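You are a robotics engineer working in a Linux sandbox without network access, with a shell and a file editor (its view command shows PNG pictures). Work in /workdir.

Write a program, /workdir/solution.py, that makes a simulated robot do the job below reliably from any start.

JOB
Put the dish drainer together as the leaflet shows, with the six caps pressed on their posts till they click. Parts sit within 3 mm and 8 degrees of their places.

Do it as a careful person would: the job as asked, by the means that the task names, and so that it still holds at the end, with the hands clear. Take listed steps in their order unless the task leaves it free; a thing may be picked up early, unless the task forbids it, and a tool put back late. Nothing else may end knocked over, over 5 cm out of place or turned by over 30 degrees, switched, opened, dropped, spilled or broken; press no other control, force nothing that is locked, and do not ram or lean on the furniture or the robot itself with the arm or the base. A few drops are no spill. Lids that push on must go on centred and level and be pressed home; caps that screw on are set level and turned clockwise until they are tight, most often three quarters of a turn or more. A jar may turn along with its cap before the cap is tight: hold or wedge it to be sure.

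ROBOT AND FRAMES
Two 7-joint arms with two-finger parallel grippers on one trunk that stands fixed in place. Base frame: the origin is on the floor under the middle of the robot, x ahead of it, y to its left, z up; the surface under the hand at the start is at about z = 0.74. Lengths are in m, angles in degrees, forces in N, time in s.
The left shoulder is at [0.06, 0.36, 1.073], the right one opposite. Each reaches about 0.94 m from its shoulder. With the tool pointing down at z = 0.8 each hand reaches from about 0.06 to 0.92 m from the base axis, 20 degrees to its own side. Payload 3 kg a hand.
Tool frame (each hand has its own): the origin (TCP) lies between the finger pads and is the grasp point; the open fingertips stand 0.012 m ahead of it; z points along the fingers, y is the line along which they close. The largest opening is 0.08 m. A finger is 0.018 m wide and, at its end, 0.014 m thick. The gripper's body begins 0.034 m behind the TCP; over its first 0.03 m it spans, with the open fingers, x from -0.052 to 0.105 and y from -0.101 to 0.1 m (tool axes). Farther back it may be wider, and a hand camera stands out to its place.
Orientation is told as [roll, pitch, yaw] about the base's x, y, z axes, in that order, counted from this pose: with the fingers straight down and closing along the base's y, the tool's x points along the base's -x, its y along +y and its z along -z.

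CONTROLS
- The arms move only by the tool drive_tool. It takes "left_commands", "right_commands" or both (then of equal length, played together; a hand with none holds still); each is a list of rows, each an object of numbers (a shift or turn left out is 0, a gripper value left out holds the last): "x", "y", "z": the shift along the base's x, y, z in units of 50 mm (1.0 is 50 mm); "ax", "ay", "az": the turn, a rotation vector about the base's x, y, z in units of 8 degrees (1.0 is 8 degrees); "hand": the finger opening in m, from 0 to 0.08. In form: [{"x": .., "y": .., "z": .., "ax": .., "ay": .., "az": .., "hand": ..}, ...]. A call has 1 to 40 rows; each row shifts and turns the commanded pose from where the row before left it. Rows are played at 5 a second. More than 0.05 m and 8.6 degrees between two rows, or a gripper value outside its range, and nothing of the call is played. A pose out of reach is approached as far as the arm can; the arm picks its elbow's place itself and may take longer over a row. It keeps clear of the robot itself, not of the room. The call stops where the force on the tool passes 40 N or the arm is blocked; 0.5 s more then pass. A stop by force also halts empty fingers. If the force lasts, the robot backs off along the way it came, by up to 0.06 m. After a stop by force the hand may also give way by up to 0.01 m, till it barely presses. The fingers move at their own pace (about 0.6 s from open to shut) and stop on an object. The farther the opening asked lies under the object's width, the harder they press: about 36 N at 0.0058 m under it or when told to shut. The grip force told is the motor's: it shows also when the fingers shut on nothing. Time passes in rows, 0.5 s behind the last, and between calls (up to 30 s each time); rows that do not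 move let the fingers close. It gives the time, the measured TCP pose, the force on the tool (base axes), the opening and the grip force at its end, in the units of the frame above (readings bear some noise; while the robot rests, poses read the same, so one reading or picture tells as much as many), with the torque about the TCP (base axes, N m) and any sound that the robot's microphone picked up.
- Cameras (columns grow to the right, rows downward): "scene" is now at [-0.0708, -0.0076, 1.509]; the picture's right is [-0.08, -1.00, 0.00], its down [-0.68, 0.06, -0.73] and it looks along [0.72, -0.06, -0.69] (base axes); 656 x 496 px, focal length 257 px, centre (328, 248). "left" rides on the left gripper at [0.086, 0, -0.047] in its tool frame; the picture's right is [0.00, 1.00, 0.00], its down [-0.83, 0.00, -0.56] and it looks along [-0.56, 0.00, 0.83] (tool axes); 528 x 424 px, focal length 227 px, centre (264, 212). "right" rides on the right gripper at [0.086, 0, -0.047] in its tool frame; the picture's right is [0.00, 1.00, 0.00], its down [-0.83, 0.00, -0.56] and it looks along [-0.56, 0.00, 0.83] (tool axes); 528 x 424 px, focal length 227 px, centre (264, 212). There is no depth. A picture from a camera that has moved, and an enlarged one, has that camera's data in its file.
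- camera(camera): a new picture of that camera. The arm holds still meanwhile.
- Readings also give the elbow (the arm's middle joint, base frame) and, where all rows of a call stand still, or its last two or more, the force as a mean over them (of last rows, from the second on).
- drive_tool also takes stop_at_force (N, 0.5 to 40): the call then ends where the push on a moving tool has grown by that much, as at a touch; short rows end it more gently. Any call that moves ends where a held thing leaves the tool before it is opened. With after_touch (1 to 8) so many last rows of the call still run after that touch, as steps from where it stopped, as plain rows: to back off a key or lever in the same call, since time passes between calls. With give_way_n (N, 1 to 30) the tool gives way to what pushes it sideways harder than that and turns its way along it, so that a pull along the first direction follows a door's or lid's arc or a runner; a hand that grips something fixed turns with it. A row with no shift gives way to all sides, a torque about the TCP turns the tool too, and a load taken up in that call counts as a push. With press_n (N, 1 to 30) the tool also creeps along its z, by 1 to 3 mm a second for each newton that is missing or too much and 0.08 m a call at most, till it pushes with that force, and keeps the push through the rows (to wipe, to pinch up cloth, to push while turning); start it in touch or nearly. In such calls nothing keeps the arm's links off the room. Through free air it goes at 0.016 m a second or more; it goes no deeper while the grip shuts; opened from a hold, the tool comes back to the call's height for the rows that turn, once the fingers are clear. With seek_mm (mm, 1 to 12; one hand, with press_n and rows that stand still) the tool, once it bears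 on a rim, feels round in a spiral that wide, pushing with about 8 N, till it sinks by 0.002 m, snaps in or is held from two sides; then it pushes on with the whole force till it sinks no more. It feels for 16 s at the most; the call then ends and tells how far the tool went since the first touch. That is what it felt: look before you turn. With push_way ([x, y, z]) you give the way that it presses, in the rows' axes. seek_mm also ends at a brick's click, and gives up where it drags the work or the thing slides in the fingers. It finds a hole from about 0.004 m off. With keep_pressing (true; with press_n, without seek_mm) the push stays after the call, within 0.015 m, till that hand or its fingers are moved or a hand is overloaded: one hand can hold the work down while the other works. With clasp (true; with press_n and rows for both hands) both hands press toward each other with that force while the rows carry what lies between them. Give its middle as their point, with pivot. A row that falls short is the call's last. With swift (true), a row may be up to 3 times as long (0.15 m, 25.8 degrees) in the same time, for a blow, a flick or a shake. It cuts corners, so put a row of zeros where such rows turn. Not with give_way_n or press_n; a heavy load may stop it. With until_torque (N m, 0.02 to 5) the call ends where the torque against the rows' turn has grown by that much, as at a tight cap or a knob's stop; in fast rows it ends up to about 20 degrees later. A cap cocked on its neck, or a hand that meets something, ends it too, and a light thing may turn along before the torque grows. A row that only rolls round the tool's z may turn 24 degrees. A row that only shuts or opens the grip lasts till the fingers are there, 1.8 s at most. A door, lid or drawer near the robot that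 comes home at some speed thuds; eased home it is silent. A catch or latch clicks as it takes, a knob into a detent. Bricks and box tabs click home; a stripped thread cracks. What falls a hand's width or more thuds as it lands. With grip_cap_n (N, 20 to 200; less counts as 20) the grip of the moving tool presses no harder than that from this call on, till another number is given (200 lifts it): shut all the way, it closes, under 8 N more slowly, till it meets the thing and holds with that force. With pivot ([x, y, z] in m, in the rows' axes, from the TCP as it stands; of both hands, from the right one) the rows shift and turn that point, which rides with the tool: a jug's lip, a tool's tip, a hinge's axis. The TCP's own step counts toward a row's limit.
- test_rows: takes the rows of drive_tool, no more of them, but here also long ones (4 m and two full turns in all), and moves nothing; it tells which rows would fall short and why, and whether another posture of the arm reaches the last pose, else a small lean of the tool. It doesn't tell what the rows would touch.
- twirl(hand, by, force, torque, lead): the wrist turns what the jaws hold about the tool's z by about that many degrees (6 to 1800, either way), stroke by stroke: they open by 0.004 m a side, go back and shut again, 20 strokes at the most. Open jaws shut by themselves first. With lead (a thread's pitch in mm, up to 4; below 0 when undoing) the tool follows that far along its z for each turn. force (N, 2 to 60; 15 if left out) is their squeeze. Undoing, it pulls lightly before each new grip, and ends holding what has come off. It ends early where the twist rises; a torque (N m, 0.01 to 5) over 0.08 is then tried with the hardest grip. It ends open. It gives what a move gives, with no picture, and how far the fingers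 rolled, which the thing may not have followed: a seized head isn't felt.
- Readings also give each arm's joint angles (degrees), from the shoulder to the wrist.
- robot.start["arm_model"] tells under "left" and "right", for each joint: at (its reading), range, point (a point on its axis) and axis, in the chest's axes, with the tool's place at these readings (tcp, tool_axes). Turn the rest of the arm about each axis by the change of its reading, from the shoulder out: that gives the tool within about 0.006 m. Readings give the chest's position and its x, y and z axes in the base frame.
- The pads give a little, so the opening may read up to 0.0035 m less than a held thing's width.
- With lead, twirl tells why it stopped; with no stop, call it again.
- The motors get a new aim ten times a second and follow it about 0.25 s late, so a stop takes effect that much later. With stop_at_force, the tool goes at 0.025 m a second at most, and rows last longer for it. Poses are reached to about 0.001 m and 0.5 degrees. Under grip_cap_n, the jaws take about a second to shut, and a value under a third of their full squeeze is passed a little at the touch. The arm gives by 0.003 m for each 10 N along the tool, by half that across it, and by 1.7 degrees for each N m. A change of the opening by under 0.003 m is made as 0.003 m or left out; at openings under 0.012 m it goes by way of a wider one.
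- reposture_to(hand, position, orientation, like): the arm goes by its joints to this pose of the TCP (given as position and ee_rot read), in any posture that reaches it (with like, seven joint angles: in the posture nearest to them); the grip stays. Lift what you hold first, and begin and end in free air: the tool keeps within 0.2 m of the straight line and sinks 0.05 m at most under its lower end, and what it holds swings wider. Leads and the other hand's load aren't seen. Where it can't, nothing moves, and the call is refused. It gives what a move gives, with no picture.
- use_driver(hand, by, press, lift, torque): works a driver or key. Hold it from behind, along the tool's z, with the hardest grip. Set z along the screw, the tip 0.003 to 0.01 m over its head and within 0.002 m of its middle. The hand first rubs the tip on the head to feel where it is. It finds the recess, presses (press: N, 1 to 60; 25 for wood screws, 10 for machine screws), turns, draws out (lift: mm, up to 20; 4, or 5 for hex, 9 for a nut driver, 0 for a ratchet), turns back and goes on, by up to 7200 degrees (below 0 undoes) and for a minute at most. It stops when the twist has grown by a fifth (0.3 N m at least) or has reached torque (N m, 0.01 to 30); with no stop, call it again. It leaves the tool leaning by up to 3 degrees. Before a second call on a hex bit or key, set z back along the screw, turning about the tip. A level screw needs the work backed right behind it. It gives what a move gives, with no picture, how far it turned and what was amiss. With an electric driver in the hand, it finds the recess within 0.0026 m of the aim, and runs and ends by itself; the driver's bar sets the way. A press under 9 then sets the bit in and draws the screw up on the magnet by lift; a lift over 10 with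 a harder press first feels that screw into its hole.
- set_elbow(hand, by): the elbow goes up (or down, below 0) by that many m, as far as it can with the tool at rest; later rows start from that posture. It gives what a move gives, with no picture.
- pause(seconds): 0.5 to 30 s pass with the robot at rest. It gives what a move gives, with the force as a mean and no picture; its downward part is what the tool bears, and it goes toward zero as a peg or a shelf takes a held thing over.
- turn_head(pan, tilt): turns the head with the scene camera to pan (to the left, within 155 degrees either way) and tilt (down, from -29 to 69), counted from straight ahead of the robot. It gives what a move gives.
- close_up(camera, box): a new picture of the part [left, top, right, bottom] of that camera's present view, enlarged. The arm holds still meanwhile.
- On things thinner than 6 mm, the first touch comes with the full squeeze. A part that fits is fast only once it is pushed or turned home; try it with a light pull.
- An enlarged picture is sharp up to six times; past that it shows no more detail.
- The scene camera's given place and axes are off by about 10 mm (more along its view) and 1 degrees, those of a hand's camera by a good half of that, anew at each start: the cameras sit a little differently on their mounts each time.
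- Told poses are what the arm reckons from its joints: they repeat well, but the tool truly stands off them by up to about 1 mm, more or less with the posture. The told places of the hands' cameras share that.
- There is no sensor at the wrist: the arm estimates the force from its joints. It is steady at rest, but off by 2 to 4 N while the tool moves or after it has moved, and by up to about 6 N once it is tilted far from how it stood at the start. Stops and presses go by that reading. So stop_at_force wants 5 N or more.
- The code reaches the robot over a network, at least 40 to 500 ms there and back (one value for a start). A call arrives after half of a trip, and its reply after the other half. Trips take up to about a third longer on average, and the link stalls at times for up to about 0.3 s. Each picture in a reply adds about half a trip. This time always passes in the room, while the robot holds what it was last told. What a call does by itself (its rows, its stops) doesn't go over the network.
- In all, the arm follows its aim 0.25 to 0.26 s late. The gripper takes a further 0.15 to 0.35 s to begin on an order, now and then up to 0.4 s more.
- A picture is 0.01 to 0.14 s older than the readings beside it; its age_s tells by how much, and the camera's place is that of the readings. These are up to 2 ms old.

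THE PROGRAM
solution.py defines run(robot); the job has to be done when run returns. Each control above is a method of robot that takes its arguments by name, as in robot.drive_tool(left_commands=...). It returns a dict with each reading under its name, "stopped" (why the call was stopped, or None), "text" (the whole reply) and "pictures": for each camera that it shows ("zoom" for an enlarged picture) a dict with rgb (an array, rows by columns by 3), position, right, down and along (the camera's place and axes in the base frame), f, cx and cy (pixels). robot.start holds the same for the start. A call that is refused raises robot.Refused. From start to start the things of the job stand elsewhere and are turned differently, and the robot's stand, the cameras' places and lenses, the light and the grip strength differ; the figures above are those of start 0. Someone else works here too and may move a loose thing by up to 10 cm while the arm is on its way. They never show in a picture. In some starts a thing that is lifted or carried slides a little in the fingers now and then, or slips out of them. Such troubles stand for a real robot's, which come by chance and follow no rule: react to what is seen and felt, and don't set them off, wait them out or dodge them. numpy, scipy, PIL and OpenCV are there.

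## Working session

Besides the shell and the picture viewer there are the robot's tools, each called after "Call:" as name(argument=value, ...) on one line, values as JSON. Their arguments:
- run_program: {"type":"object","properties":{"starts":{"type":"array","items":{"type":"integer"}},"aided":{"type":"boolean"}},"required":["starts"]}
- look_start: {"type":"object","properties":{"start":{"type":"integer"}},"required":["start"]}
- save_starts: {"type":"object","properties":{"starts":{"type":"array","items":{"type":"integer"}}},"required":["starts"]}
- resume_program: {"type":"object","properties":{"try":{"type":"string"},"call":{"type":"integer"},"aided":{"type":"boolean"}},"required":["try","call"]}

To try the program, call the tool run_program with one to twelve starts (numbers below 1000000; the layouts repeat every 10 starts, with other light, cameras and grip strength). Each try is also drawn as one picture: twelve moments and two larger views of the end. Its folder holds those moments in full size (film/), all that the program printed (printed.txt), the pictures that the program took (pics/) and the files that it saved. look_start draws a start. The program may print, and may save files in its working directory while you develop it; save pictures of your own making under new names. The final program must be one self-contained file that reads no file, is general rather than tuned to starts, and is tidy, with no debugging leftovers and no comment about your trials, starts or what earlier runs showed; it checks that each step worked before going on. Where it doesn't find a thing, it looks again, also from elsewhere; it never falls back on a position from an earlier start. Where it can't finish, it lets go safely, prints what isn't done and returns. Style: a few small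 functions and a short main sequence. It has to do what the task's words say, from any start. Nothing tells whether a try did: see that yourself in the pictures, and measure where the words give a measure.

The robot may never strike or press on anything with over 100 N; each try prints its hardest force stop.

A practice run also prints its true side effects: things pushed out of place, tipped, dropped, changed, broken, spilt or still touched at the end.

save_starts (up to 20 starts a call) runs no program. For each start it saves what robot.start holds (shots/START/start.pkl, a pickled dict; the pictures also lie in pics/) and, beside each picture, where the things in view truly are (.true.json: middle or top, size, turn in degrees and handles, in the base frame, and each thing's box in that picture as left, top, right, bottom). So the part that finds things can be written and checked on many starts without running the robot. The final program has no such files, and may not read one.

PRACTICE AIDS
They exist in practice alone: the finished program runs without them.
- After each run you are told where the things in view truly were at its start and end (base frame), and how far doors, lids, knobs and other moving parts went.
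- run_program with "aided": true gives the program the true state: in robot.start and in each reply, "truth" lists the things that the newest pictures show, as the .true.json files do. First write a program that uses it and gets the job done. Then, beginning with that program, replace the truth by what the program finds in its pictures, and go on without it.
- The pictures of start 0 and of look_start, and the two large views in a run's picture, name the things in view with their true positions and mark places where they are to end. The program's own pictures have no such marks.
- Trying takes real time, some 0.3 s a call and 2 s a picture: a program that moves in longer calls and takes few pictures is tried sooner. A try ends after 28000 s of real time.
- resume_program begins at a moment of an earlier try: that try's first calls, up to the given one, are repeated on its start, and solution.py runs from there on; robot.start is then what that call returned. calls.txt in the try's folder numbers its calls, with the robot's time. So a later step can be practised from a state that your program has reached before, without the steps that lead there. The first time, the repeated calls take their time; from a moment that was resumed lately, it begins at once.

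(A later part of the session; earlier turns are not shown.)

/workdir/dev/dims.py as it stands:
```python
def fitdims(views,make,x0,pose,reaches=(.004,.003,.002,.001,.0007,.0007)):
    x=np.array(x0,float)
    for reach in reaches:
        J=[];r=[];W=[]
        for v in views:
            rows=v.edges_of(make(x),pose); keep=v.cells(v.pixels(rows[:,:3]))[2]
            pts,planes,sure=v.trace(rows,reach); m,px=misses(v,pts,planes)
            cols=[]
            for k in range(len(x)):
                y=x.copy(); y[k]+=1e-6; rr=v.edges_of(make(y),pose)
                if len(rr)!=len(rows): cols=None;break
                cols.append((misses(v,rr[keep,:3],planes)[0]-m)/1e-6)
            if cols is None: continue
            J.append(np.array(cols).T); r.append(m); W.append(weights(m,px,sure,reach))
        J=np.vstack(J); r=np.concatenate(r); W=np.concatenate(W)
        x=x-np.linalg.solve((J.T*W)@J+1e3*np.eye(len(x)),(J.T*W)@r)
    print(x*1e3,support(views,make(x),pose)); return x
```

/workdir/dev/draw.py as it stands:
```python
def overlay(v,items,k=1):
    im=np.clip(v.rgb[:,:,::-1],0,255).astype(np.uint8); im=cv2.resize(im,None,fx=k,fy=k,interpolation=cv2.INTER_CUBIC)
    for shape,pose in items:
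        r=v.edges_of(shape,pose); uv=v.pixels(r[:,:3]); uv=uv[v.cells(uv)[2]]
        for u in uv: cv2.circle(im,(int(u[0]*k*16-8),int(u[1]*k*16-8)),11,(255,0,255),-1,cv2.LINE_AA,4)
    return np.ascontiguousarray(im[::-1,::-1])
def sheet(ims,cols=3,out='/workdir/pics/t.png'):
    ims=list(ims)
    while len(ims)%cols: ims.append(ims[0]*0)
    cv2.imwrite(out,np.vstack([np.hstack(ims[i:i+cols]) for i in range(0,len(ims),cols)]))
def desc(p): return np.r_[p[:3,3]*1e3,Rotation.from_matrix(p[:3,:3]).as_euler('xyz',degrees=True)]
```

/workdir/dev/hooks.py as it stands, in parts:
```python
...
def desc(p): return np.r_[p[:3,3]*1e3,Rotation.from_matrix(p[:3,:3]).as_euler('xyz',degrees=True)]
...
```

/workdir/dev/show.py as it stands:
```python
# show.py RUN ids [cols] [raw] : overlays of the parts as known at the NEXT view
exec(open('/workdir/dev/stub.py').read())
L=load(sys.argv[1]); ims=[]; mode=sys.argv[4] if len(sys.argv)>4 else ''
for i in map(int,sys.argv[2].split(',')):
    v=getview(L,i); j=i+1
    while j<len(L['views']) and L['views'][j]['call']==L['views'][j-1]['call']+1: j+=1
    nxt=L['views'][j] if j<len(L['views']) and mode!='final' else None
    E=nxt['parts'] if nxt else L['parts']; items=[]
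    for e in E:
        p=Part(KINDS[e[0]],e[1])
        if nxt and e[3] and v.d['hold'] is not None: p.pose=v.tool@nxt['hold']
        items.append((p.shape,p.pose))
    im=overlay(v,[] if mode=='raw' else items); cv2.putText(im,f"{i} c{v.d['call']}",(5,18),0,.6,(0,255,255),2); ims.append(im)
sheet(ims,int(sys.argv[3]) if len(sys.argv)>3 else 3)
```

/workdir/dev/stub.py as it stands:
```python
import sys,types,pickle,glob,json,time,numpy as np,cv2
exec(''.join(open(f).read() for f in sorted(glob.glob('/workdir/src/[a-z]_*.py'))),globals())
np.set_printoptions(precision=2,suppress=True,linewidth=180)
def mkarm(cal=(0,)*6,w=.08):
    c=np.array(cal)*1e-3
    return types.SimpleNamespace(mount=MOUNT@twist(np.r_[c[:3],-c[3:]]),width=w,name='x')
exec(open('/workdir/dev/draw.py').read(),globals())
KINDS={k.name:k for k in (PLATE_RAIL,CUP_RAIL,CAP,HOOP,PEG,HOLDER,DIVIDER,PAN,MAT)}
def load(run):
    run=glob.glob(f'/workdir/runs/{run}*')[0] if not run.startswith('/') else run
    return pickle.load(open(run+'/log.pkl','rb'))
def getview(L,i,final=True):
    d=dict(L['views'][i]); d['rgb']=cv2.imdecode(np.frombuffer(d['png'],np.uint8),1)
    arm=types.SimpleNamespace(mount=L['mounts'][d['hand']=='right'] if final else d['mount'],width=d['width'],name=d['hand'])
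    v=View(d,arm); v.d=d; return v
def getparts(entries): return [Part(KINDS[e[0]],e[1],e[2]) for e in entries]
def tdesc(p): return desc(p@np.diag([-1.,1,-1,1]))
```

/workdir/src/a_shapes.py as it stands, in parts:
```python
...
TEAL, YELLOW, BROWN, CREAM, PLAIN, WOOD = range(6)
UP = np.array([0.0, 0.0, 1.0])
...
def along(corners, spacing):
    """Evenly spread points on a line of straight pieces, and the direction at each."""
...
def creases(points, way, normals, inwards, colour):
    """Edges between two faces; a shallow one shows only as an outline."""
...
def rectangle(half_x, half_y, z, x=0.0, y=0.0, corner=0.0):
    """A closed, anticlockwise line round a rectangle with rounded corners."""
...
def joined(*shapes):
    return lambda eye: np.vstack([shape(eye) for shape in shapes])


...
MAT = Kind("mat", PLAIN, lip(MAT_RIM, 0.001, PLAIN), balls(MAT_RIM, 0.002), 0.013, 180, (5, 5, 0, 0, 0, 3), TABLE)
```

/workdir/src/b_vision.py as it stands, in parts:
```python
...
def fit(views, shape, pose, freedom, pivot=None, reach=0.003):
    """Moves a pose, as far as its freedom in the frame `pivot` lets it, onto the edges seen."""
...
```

```bash
cd /workdir; head -75 runs/017*/printed.txt | cut -c1-170
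```

```text
draw [  0.    25.    28.35   0.   -20.     0.  ] 0.017845010556352937
  follow [0] [-0.7   0.92 -0.03  0.   -0.   -0.01] 0.86
  touch [-0.55 -0.71  0.59  0.02 -0.1   0.07] left_ft_force: [1.0, 0.1, 4.3]
  touch [-0.94 -0.03  0.84 -0.01 -0.2  -0.03] left_ft_force: [2.8, 1.7, 6.1]
clock: 207.7
left_position: [0.6667, 0.4499, 0.7729]
left_ee_rot: [0.0, -20.2, -3.2]
left_ft_force: [2.8, 1.7, 6.1]
left_wrist_torque: [-0.23, 0.2, 0.03]
left_width: 0.0598
left_finger_force: 0.1
left_joint angles: [-6.9, 37.6, 2.9, 121.0, 37.4, 1.8, -45.4]
left_elbow: [0.3169, 0.3872, 1.2731]
right_position: [0.4008, -0.4198, 1.0196]
right_ee_rot: [0.2, -0.1, -0.1]
right_ft_force: [-0.1, -3.1, -0.2]
right_wrist_torque: [0.48, -0.12, 0.05]
right_width: 0.08
right_finger_force: 0.1
right_joint angles: [-6.6, -33.0, -3.5, 158.6, -2.1, 54.3, -8.2]
right_elbow: [-0.0431, -0.3531, 1.383]
left joint
  follow [1] [ 1.23  0.73  0.13  0.   -0.    0.55] 0.86
cup rail left call 100 cost 1.5 [665.42 449.99 760.56   0.    -0.   -92.68]
  follow [2] [ 0.21 -0.51  0.01  0.   -0.    0.03] 0.36
  grasp 3 [-0.16 -0.85 -0.51  0.18 -0.13  0.17] 0.34
  width 0.0214
  way 0.6 0.0 [565.59 151.61 788.05   0.     0.13 -89.98]
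  pan [-0.48 -0.32  0.33 -0.   -0.    0.02] 0.83
  seat [4, 5] [ 0.05 -0.01  0.   -0.   -0.   -0.05] 0.51
  hold [-0.    0.24 -0.   -0.22  0.01  0.54] 0.29 loose [ 0.01 -0.05  0.   -0.16  0.16  0.03] 0.3
  correct [ 0.46  1.03  0.39 -0.21 -0.11  0.7 ]
  short -0.3 [0.26 0.4 ]
  pan [ 0.26 -0.17 -0.19 -0.   -0.   -0.13] 0.81
  inspect [6, 7] [ 0.27  0.34 -0.05 -0.21  0.62 -0.02] 0.25
cap left call 116 cost 5.1 [ 699.58 -146.23  762.06   -0.    -12.    -30.  ]
  follow [8] [-0.77 -1.31  0.34 -0.   -0.    0.  ] 0.87
  grasp 9 [ 0.42  0.06 -0.47 -0.03 -0.12  0.08] 0.88
  width 0.0168
  way 2.8 0.0 [715.62 228.35 804.45   0.   -11.88 -90.09]
  pan [-0.08  0.84 -0.26 -0.   -0.    0.06] 0.57
  seat [10, 11] [-0.06 -0.19  0.   -0.   -0.    0.  ] 0.86
  hold [-0.    0.33 -0.   -0.12  0.    0.05] 0.34 loose [-0.68 -0.04  0.35  0.06 -0.17 -0.01] 0.36
  correct [-0.55  0.42 -0.43 -0.11  0.05 -0.04]
   call 128 t 254.0 STOP 7 (left hand): the force on the tool changed by as much
  short 7.9 [ 0.41 -0.12]
  pan [ 0.   -0.01 -0.19 -0.   -0.   -0.11] 0.57
  seat [12, 13] [-0.03 -0.27  0.   -0.   -0.   -0.  ] 0.86
  hold [-0.   -0.13 -0.   -0.05 -0.    0.02] 0.34 loose [-0.99  0.01  0.58 -0.19 -0.26  0.04] 0.38
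  correct [ 0.21 -0.72  0.14 -0.03  0.06  0.14]
  short 1.4 [0.12 0.64]
   press 1.3 left_ft_force: [-3.8, 4.0, 9.8]
   press 1.3 left_ft_force: [-1.4, 2.2, 10.8]
   press 1.3 left_ft_force: [-1.1, 2.2, 10.8]
   call 137 SOUND 1.0, 0.0], [-0.0004, 0.0, 1.0]] | head pan, tilt: [4.8, 43.1] | heard: snap
   press -0.1 left_ft_force: [-5.9, 3.5, 14.6]
   press -0.2 left_ft_force: [-6.8, 3.7, 16.3]
   press -0.2 left_ft_force: [-6.6, 3.6, 16.5]
   press -0.6 left_ft_force: [-7.4, 3.7, 17.9]
   press -1.6 left_ft_force: [-7.8, 3.5, 17.9]
   press -2.4 left_ft_force: [-7.8, 1.9, 18.5]
   press -2.6 left_ft_force: [-8.3, 2.0, 19.5]
   press -2.8 left_ft_force: [-6.3, 2.0, 20.7]
  pan [ 0.53 -0.18  0.13  0.   -0.   -0.03] 0.49
  inspect [14, 15] [-0.05 -0.03  0.41  0.03 -0.19 -0.  ] 0.56
cap right call 148 cost 3.0 [ 805.07 -165.31  760.38    0.      0.    -60.  ]
  follow [16] [-0.28  0.71 -0.42 -0.   -0.   -0.  ] 0.84
  grasp 17 [ 1.13 -0.26 -0.62 -0.09 -0.09  0.17] 0.61
  width 0.0168
  way 2.0 0.0 [715.65  24.53 802.27  -0.     0.09  89.83]
  pan [ 1.03  0.37 -0.4  -0.    0.   -0.23] 0.67
  seat [18, 19] [-0.19  0.09  0.   -0.   -0.    0.  ] 0.74
  hold [-0.01  0.17 -0.01 -0.23 -0.    0.05] 0.86 loose [ 0.08 -0.07 -0.27 -0.24  0.18 -0.  ] 0.88
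  correct [ 0.71  1.41 -0.19 -0.17  0.09 -0.01]
   call 161 t 308.5 STOP 9 (right hand): the force on the tool changed by as muc
```

View /workdir/runs/017_start15/film.png

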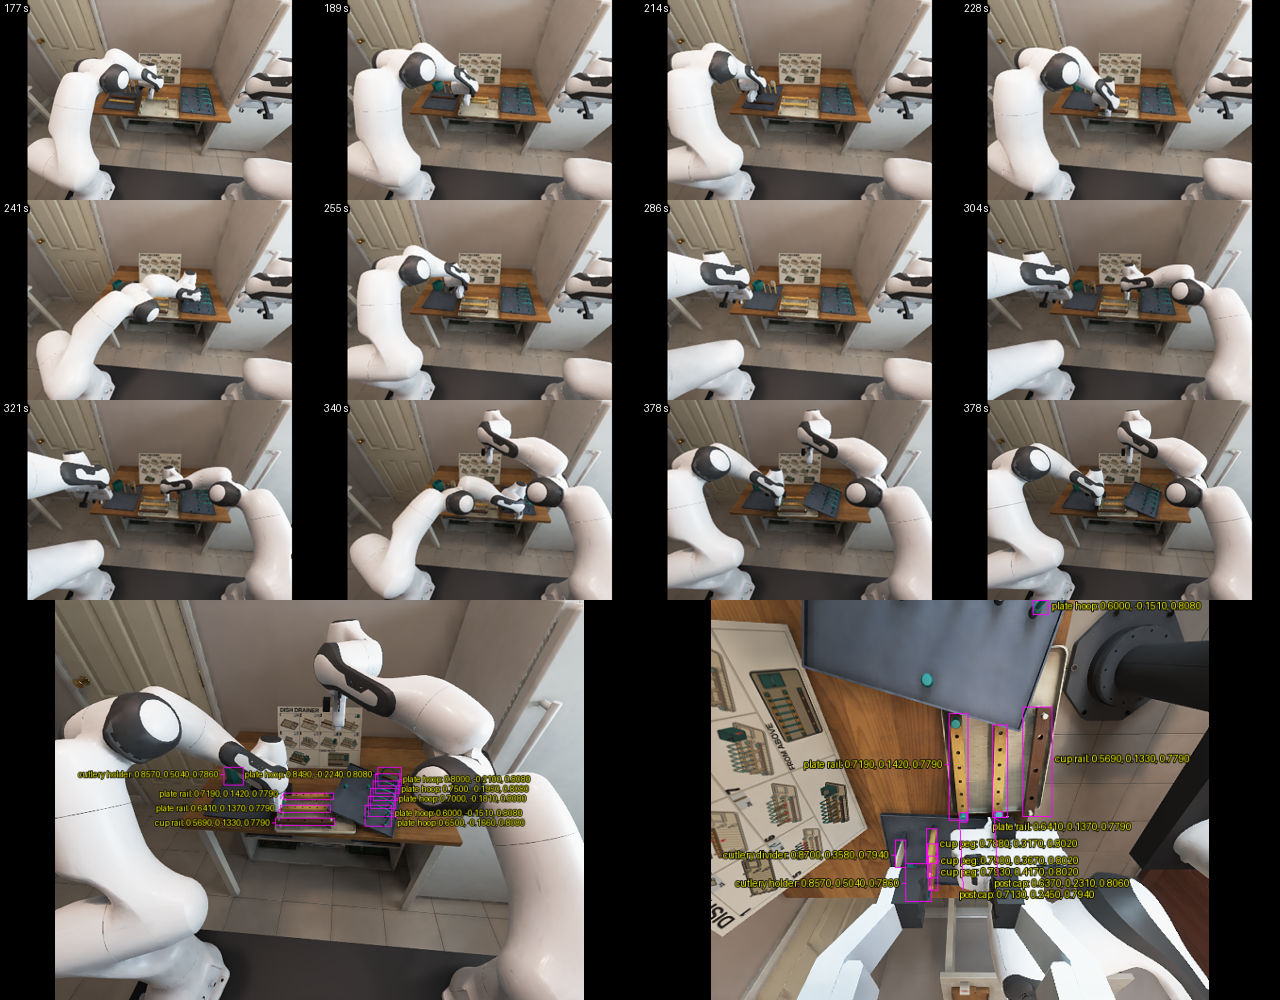

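```bash
cd /workdir; sed -n 76,104p runs/017*/printed.txt | cut -c1-170; python3 dev/show.py 017 11,15,19,22,23,24 3; sed -n 170,186p runs/017*/calls.txt
```

```text
  short 1.2 [-0.07 -0.25]
   press 1.1 right_ft_force: [-0.3, -3.1, 3.1]
   press 1.1 right_ft_force: [-0.6, -3.2, 4.9]
   press 1.0 right_ft_force: [-1.0, -3.4, 6.4]
   press 1.0 right_ft_force: [0.0, -3.4, 7.4]
   press 0.9 right_ft_force: [-0.3, -2.4, 9.0]
   call 167 SOUND 1.0, 0.0], [-0.0003, 0.0, 1.0]] | head pan, tilt: [4.8, 43.1] | heard: snap
   press -0.2 right_ft_force: [-1.7, -4.3, 11.2]
   press -0.2 right_ft_force: [-4.8, -5.5, 13.7]
   press -0.3 right_ft_force: [-5.5, -6.0, 15.4]
   press -0.7 right_ft_force: [-5.8, -6.4, 16.4]
   press -0.7 right_ft_force: [-5.7, -6.3, 16.0]
   press -1.1 right_ft_force: [-6.5, -7.0, 18.0]
  pan [ 0.06  0.18 -0.32  0.    0.    0.03] 0.68
  inspect [20, 21] [-0.07  0.18  0.39 -0.29  0.2  -0.  ] 0.87
cap left call 176 cost 7.0 [ 593.85 -187.35  759.96    0.     -0.    -75.  ]
  follow [22] [ 2.91 -2.41  0.5  -0.   -0.   -0.  ] 0.78
  grasp 23 [ 0.36 25.2  -0.78 -0.33  0.14  0.08] 0.56
  width 0.0219
  way 2.3 0.0 [639.86 229.81 801.4    0.    -0.14 -90.37]
  pan [-0.35 -0.49  0.13  0.   -0.    0.1 ] 0.16
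  seat [24, 25] [-0.31 -0.11  0.    0.   -0.   -0.  ] 0.28
  hold [-0.   -1.02 -0.   -0.02  0.   -0.01] 0.14 loose [-0.49  0.74 -0.34 -0.01  0.24 -0.  ] 0.19
  correct [ 1.1  -0.46  0.31 -0.1   0.01  0.02]
   call 189 t 354.0 STOP 7 (left hand): the force on the tool changed by as much
  short 6.9 [-0.81 -0.61]
  pan [ 0.3   0.38 -0.01 -0.   -0.    0.08] 0.14
  seat [26, 27] [ 0.3   0.24 -0.   -0.    0.   -0.  ] 0.25
  hold [-0.   -0.1  -0.   -0.03 -0.   -0.01] 0.17 loose [-0.58  0.69 -0.71 -0.05  0.25 -0.  ] 0.18
170 317.2 s drive_tool
171 318.1 s drive_tool
172 319.1 s drive_tool
173 321.1 s drive_tool
174 322.6 s drive_tool
175 322.7 s camera
176 323.1 s close_up
177 330.8 s drive_tool
178 334.7 s drive_tool
179 334.8 s close_up
180 337.9 s drive_tool
181 339.6 s drive_tool
182 339.6 s close_up
183 345.7 s drive_tool
184 346.8 s drive_tool
185 350.5 s drive_tool
186 350.5 s camera
```

View /workdir/pics/t.png

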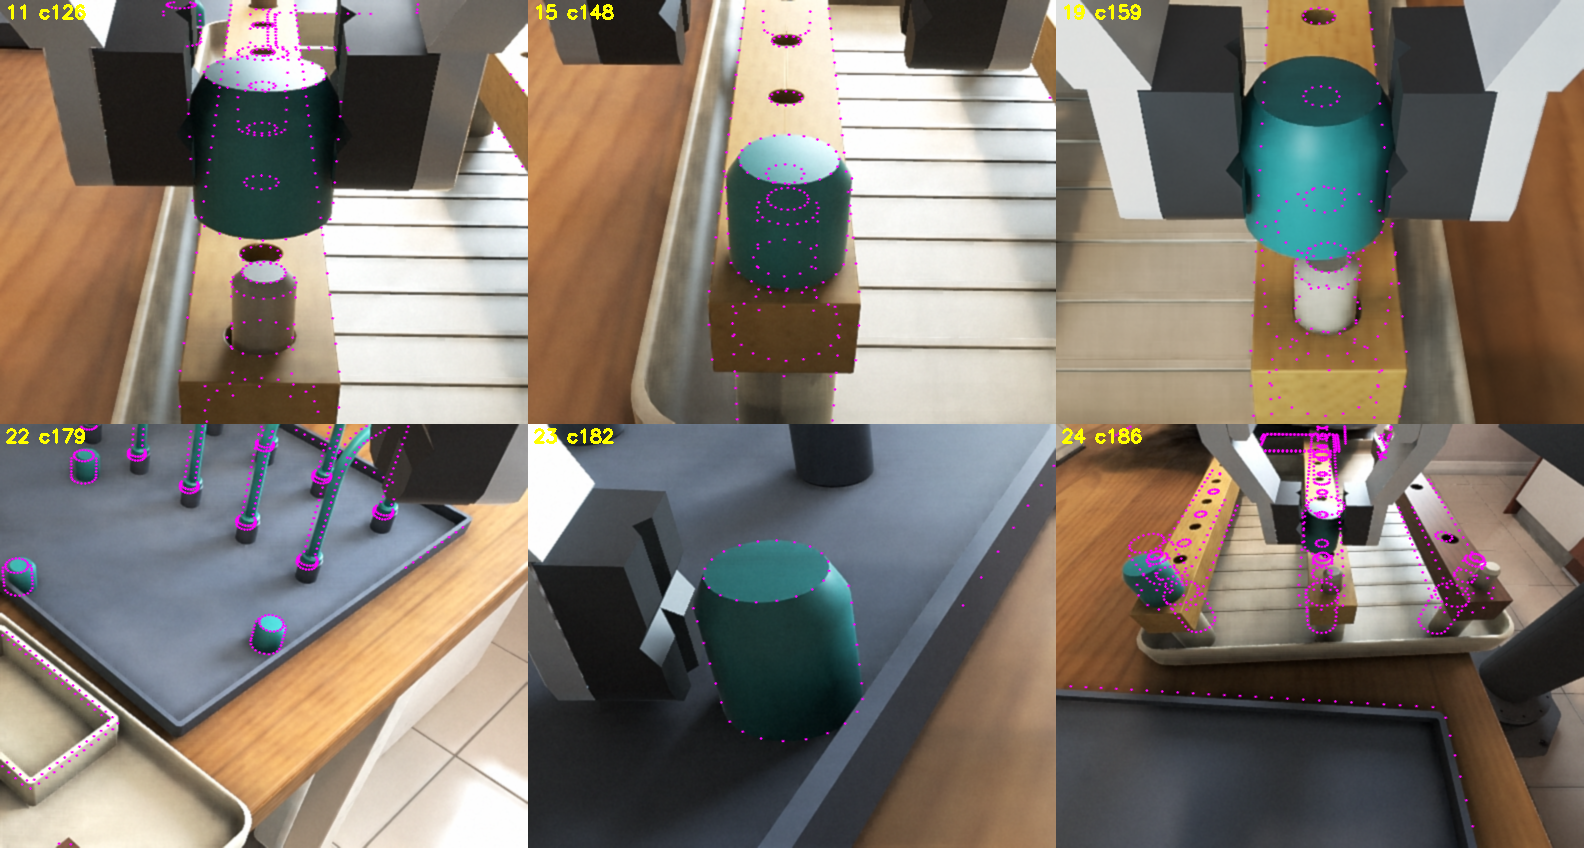

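```bash
cd /workdir; ls runs/017*/film; cat > dev/t9.py <<'EOF'
exec(open('/workdir/dev/stub.py').read())
fs=sorted(glob.glob('runs/017*/film/*.png')); sheet([cv2.imread(fs[i]) for i in (8,9)],2)
EOF
python3 dev/t9.py
```

```text
00_177s.png
01_189s.png
02_214s.png
03_228s.png
04_241s.png
05_255s.png
06_286s.png
07_304s.png
08_321s.png
09_340s.png
10_378s.png
11_378s.png
```

View /workdir/pics/t.png

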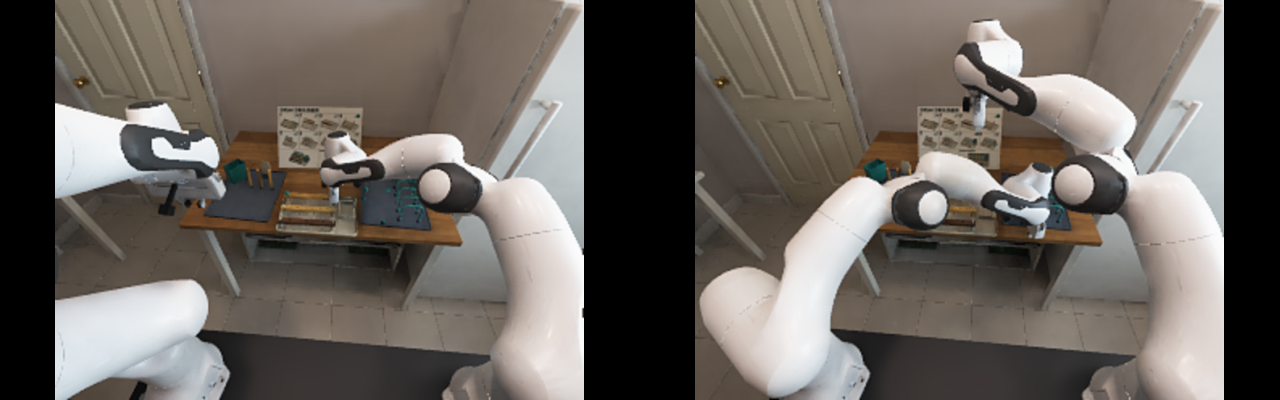

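```bash
cd /workdir; cat > dev/t9.py <<'EOF'
exec(open('/workdir/dev/stub.py').read()); exec(open('dev/dims.py').read())
ims=[]
for r in ('013','009_start0','009_start1'):
  L=load(r); M=[p for p in getparts(L['parts']) if p.kind is MAT]
  for m,h in zip(M,('right','left')):
    V=[getview(L,i) for i in range(20) if L['views'][i]['hand']==h]
    pose=m.pose; x=np.array([.168,.138,.013])
    mk=lambda x: joined(*[ (lambda pts,way,n: creases(pts,way,[np.tile(UP*sz,(len(pts),1)),n],[-n,np.tile(-UP*sz,(len(pts),1))],PLAIN))(*(lambda p,w:(p,w,np.cross(w,UP)))(*along(rectangle(.168,.138,0),.009)[:1]*0 or (lambda p,w:(p*(x[0]/.168,x[1]/.138,1)+(0,0,z),w))(*along(rectangle(.168,.138,0),.009)))) for z,sz in ((x[2],1),(0,-1))])
    for k in range(2):
        pose,s=fit(V,mk(x),pose,(5,5,.5,0,0,3),reach=.005 if k==0 else .002)
        if k==0: x=fitdims(V,mk,x,pose)
    x=fitdims(V,mk,x,pose,(.001,.001))
    print(r,h,desc(m.pose),desc(inv(m.pose)@pose),s)
    if r=='013': ims.append(overlay(V[4],[(mk(x),pose)],2)[200:700])
sheet(ims,1)
EOF
python3 dev/t9.py
```

```text
[168.24 138.36  12.55] 0.840837
[168.37 138.4   12.45] 0.84512496
013 right [ 767.78 -235.7   740.     -0.      0.     -2.69] [-1.84 -0.45  1.32  0.   -0.   -0.05] 0.8336195
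[168.13 138.24  12.7 ] 0.66517764
[168.19 138.29  12.6 ] 0.6908583
013 left [757.65 416.21 740.    -0.     0.    -3.2 ] [-2.08  0.01  1.72 -0.   -0.   -0.09] 0.6813118
[168.04 138.27  12.87] 0.75890005
[168.07 138.45  12.75] 0.7811572
009_start0 right [ 761.69 -389.62  740.     -0.      0.     -2.8 ] [-3.5   0.05  0.06  0.   -0.   -0.72] 0.7752057
[168.1  138.47  12.4 ] 0.7517123
[168.13 138.44  12.4 ] 0.7472291
009_start0 left [749.85 273.72 740.     0.     0.     2.42] [-3.21  1.45  1.1  -0.   -0.   -0.88] 0.74788994
[168.13 138.34  12.87] 0.70393026
[168.22 138.44  12.76] 0.7251925
009_start1 right [ 757.52 -459.8   740.     -0.      0.      3.  ] [-3.32 -0.43  0.61  0.   -0.   -0.82] 0.7234818
[168.02 138.54  12.4 ] 0.7021444
[168.01 138.56  12.4 ] 0.7063167
009_start1 left [762.13 216.43 740.    -0.     0.    -0.09] [-1.96  0.71  0.32  0.    0.   -0.01] 0.70733595
```

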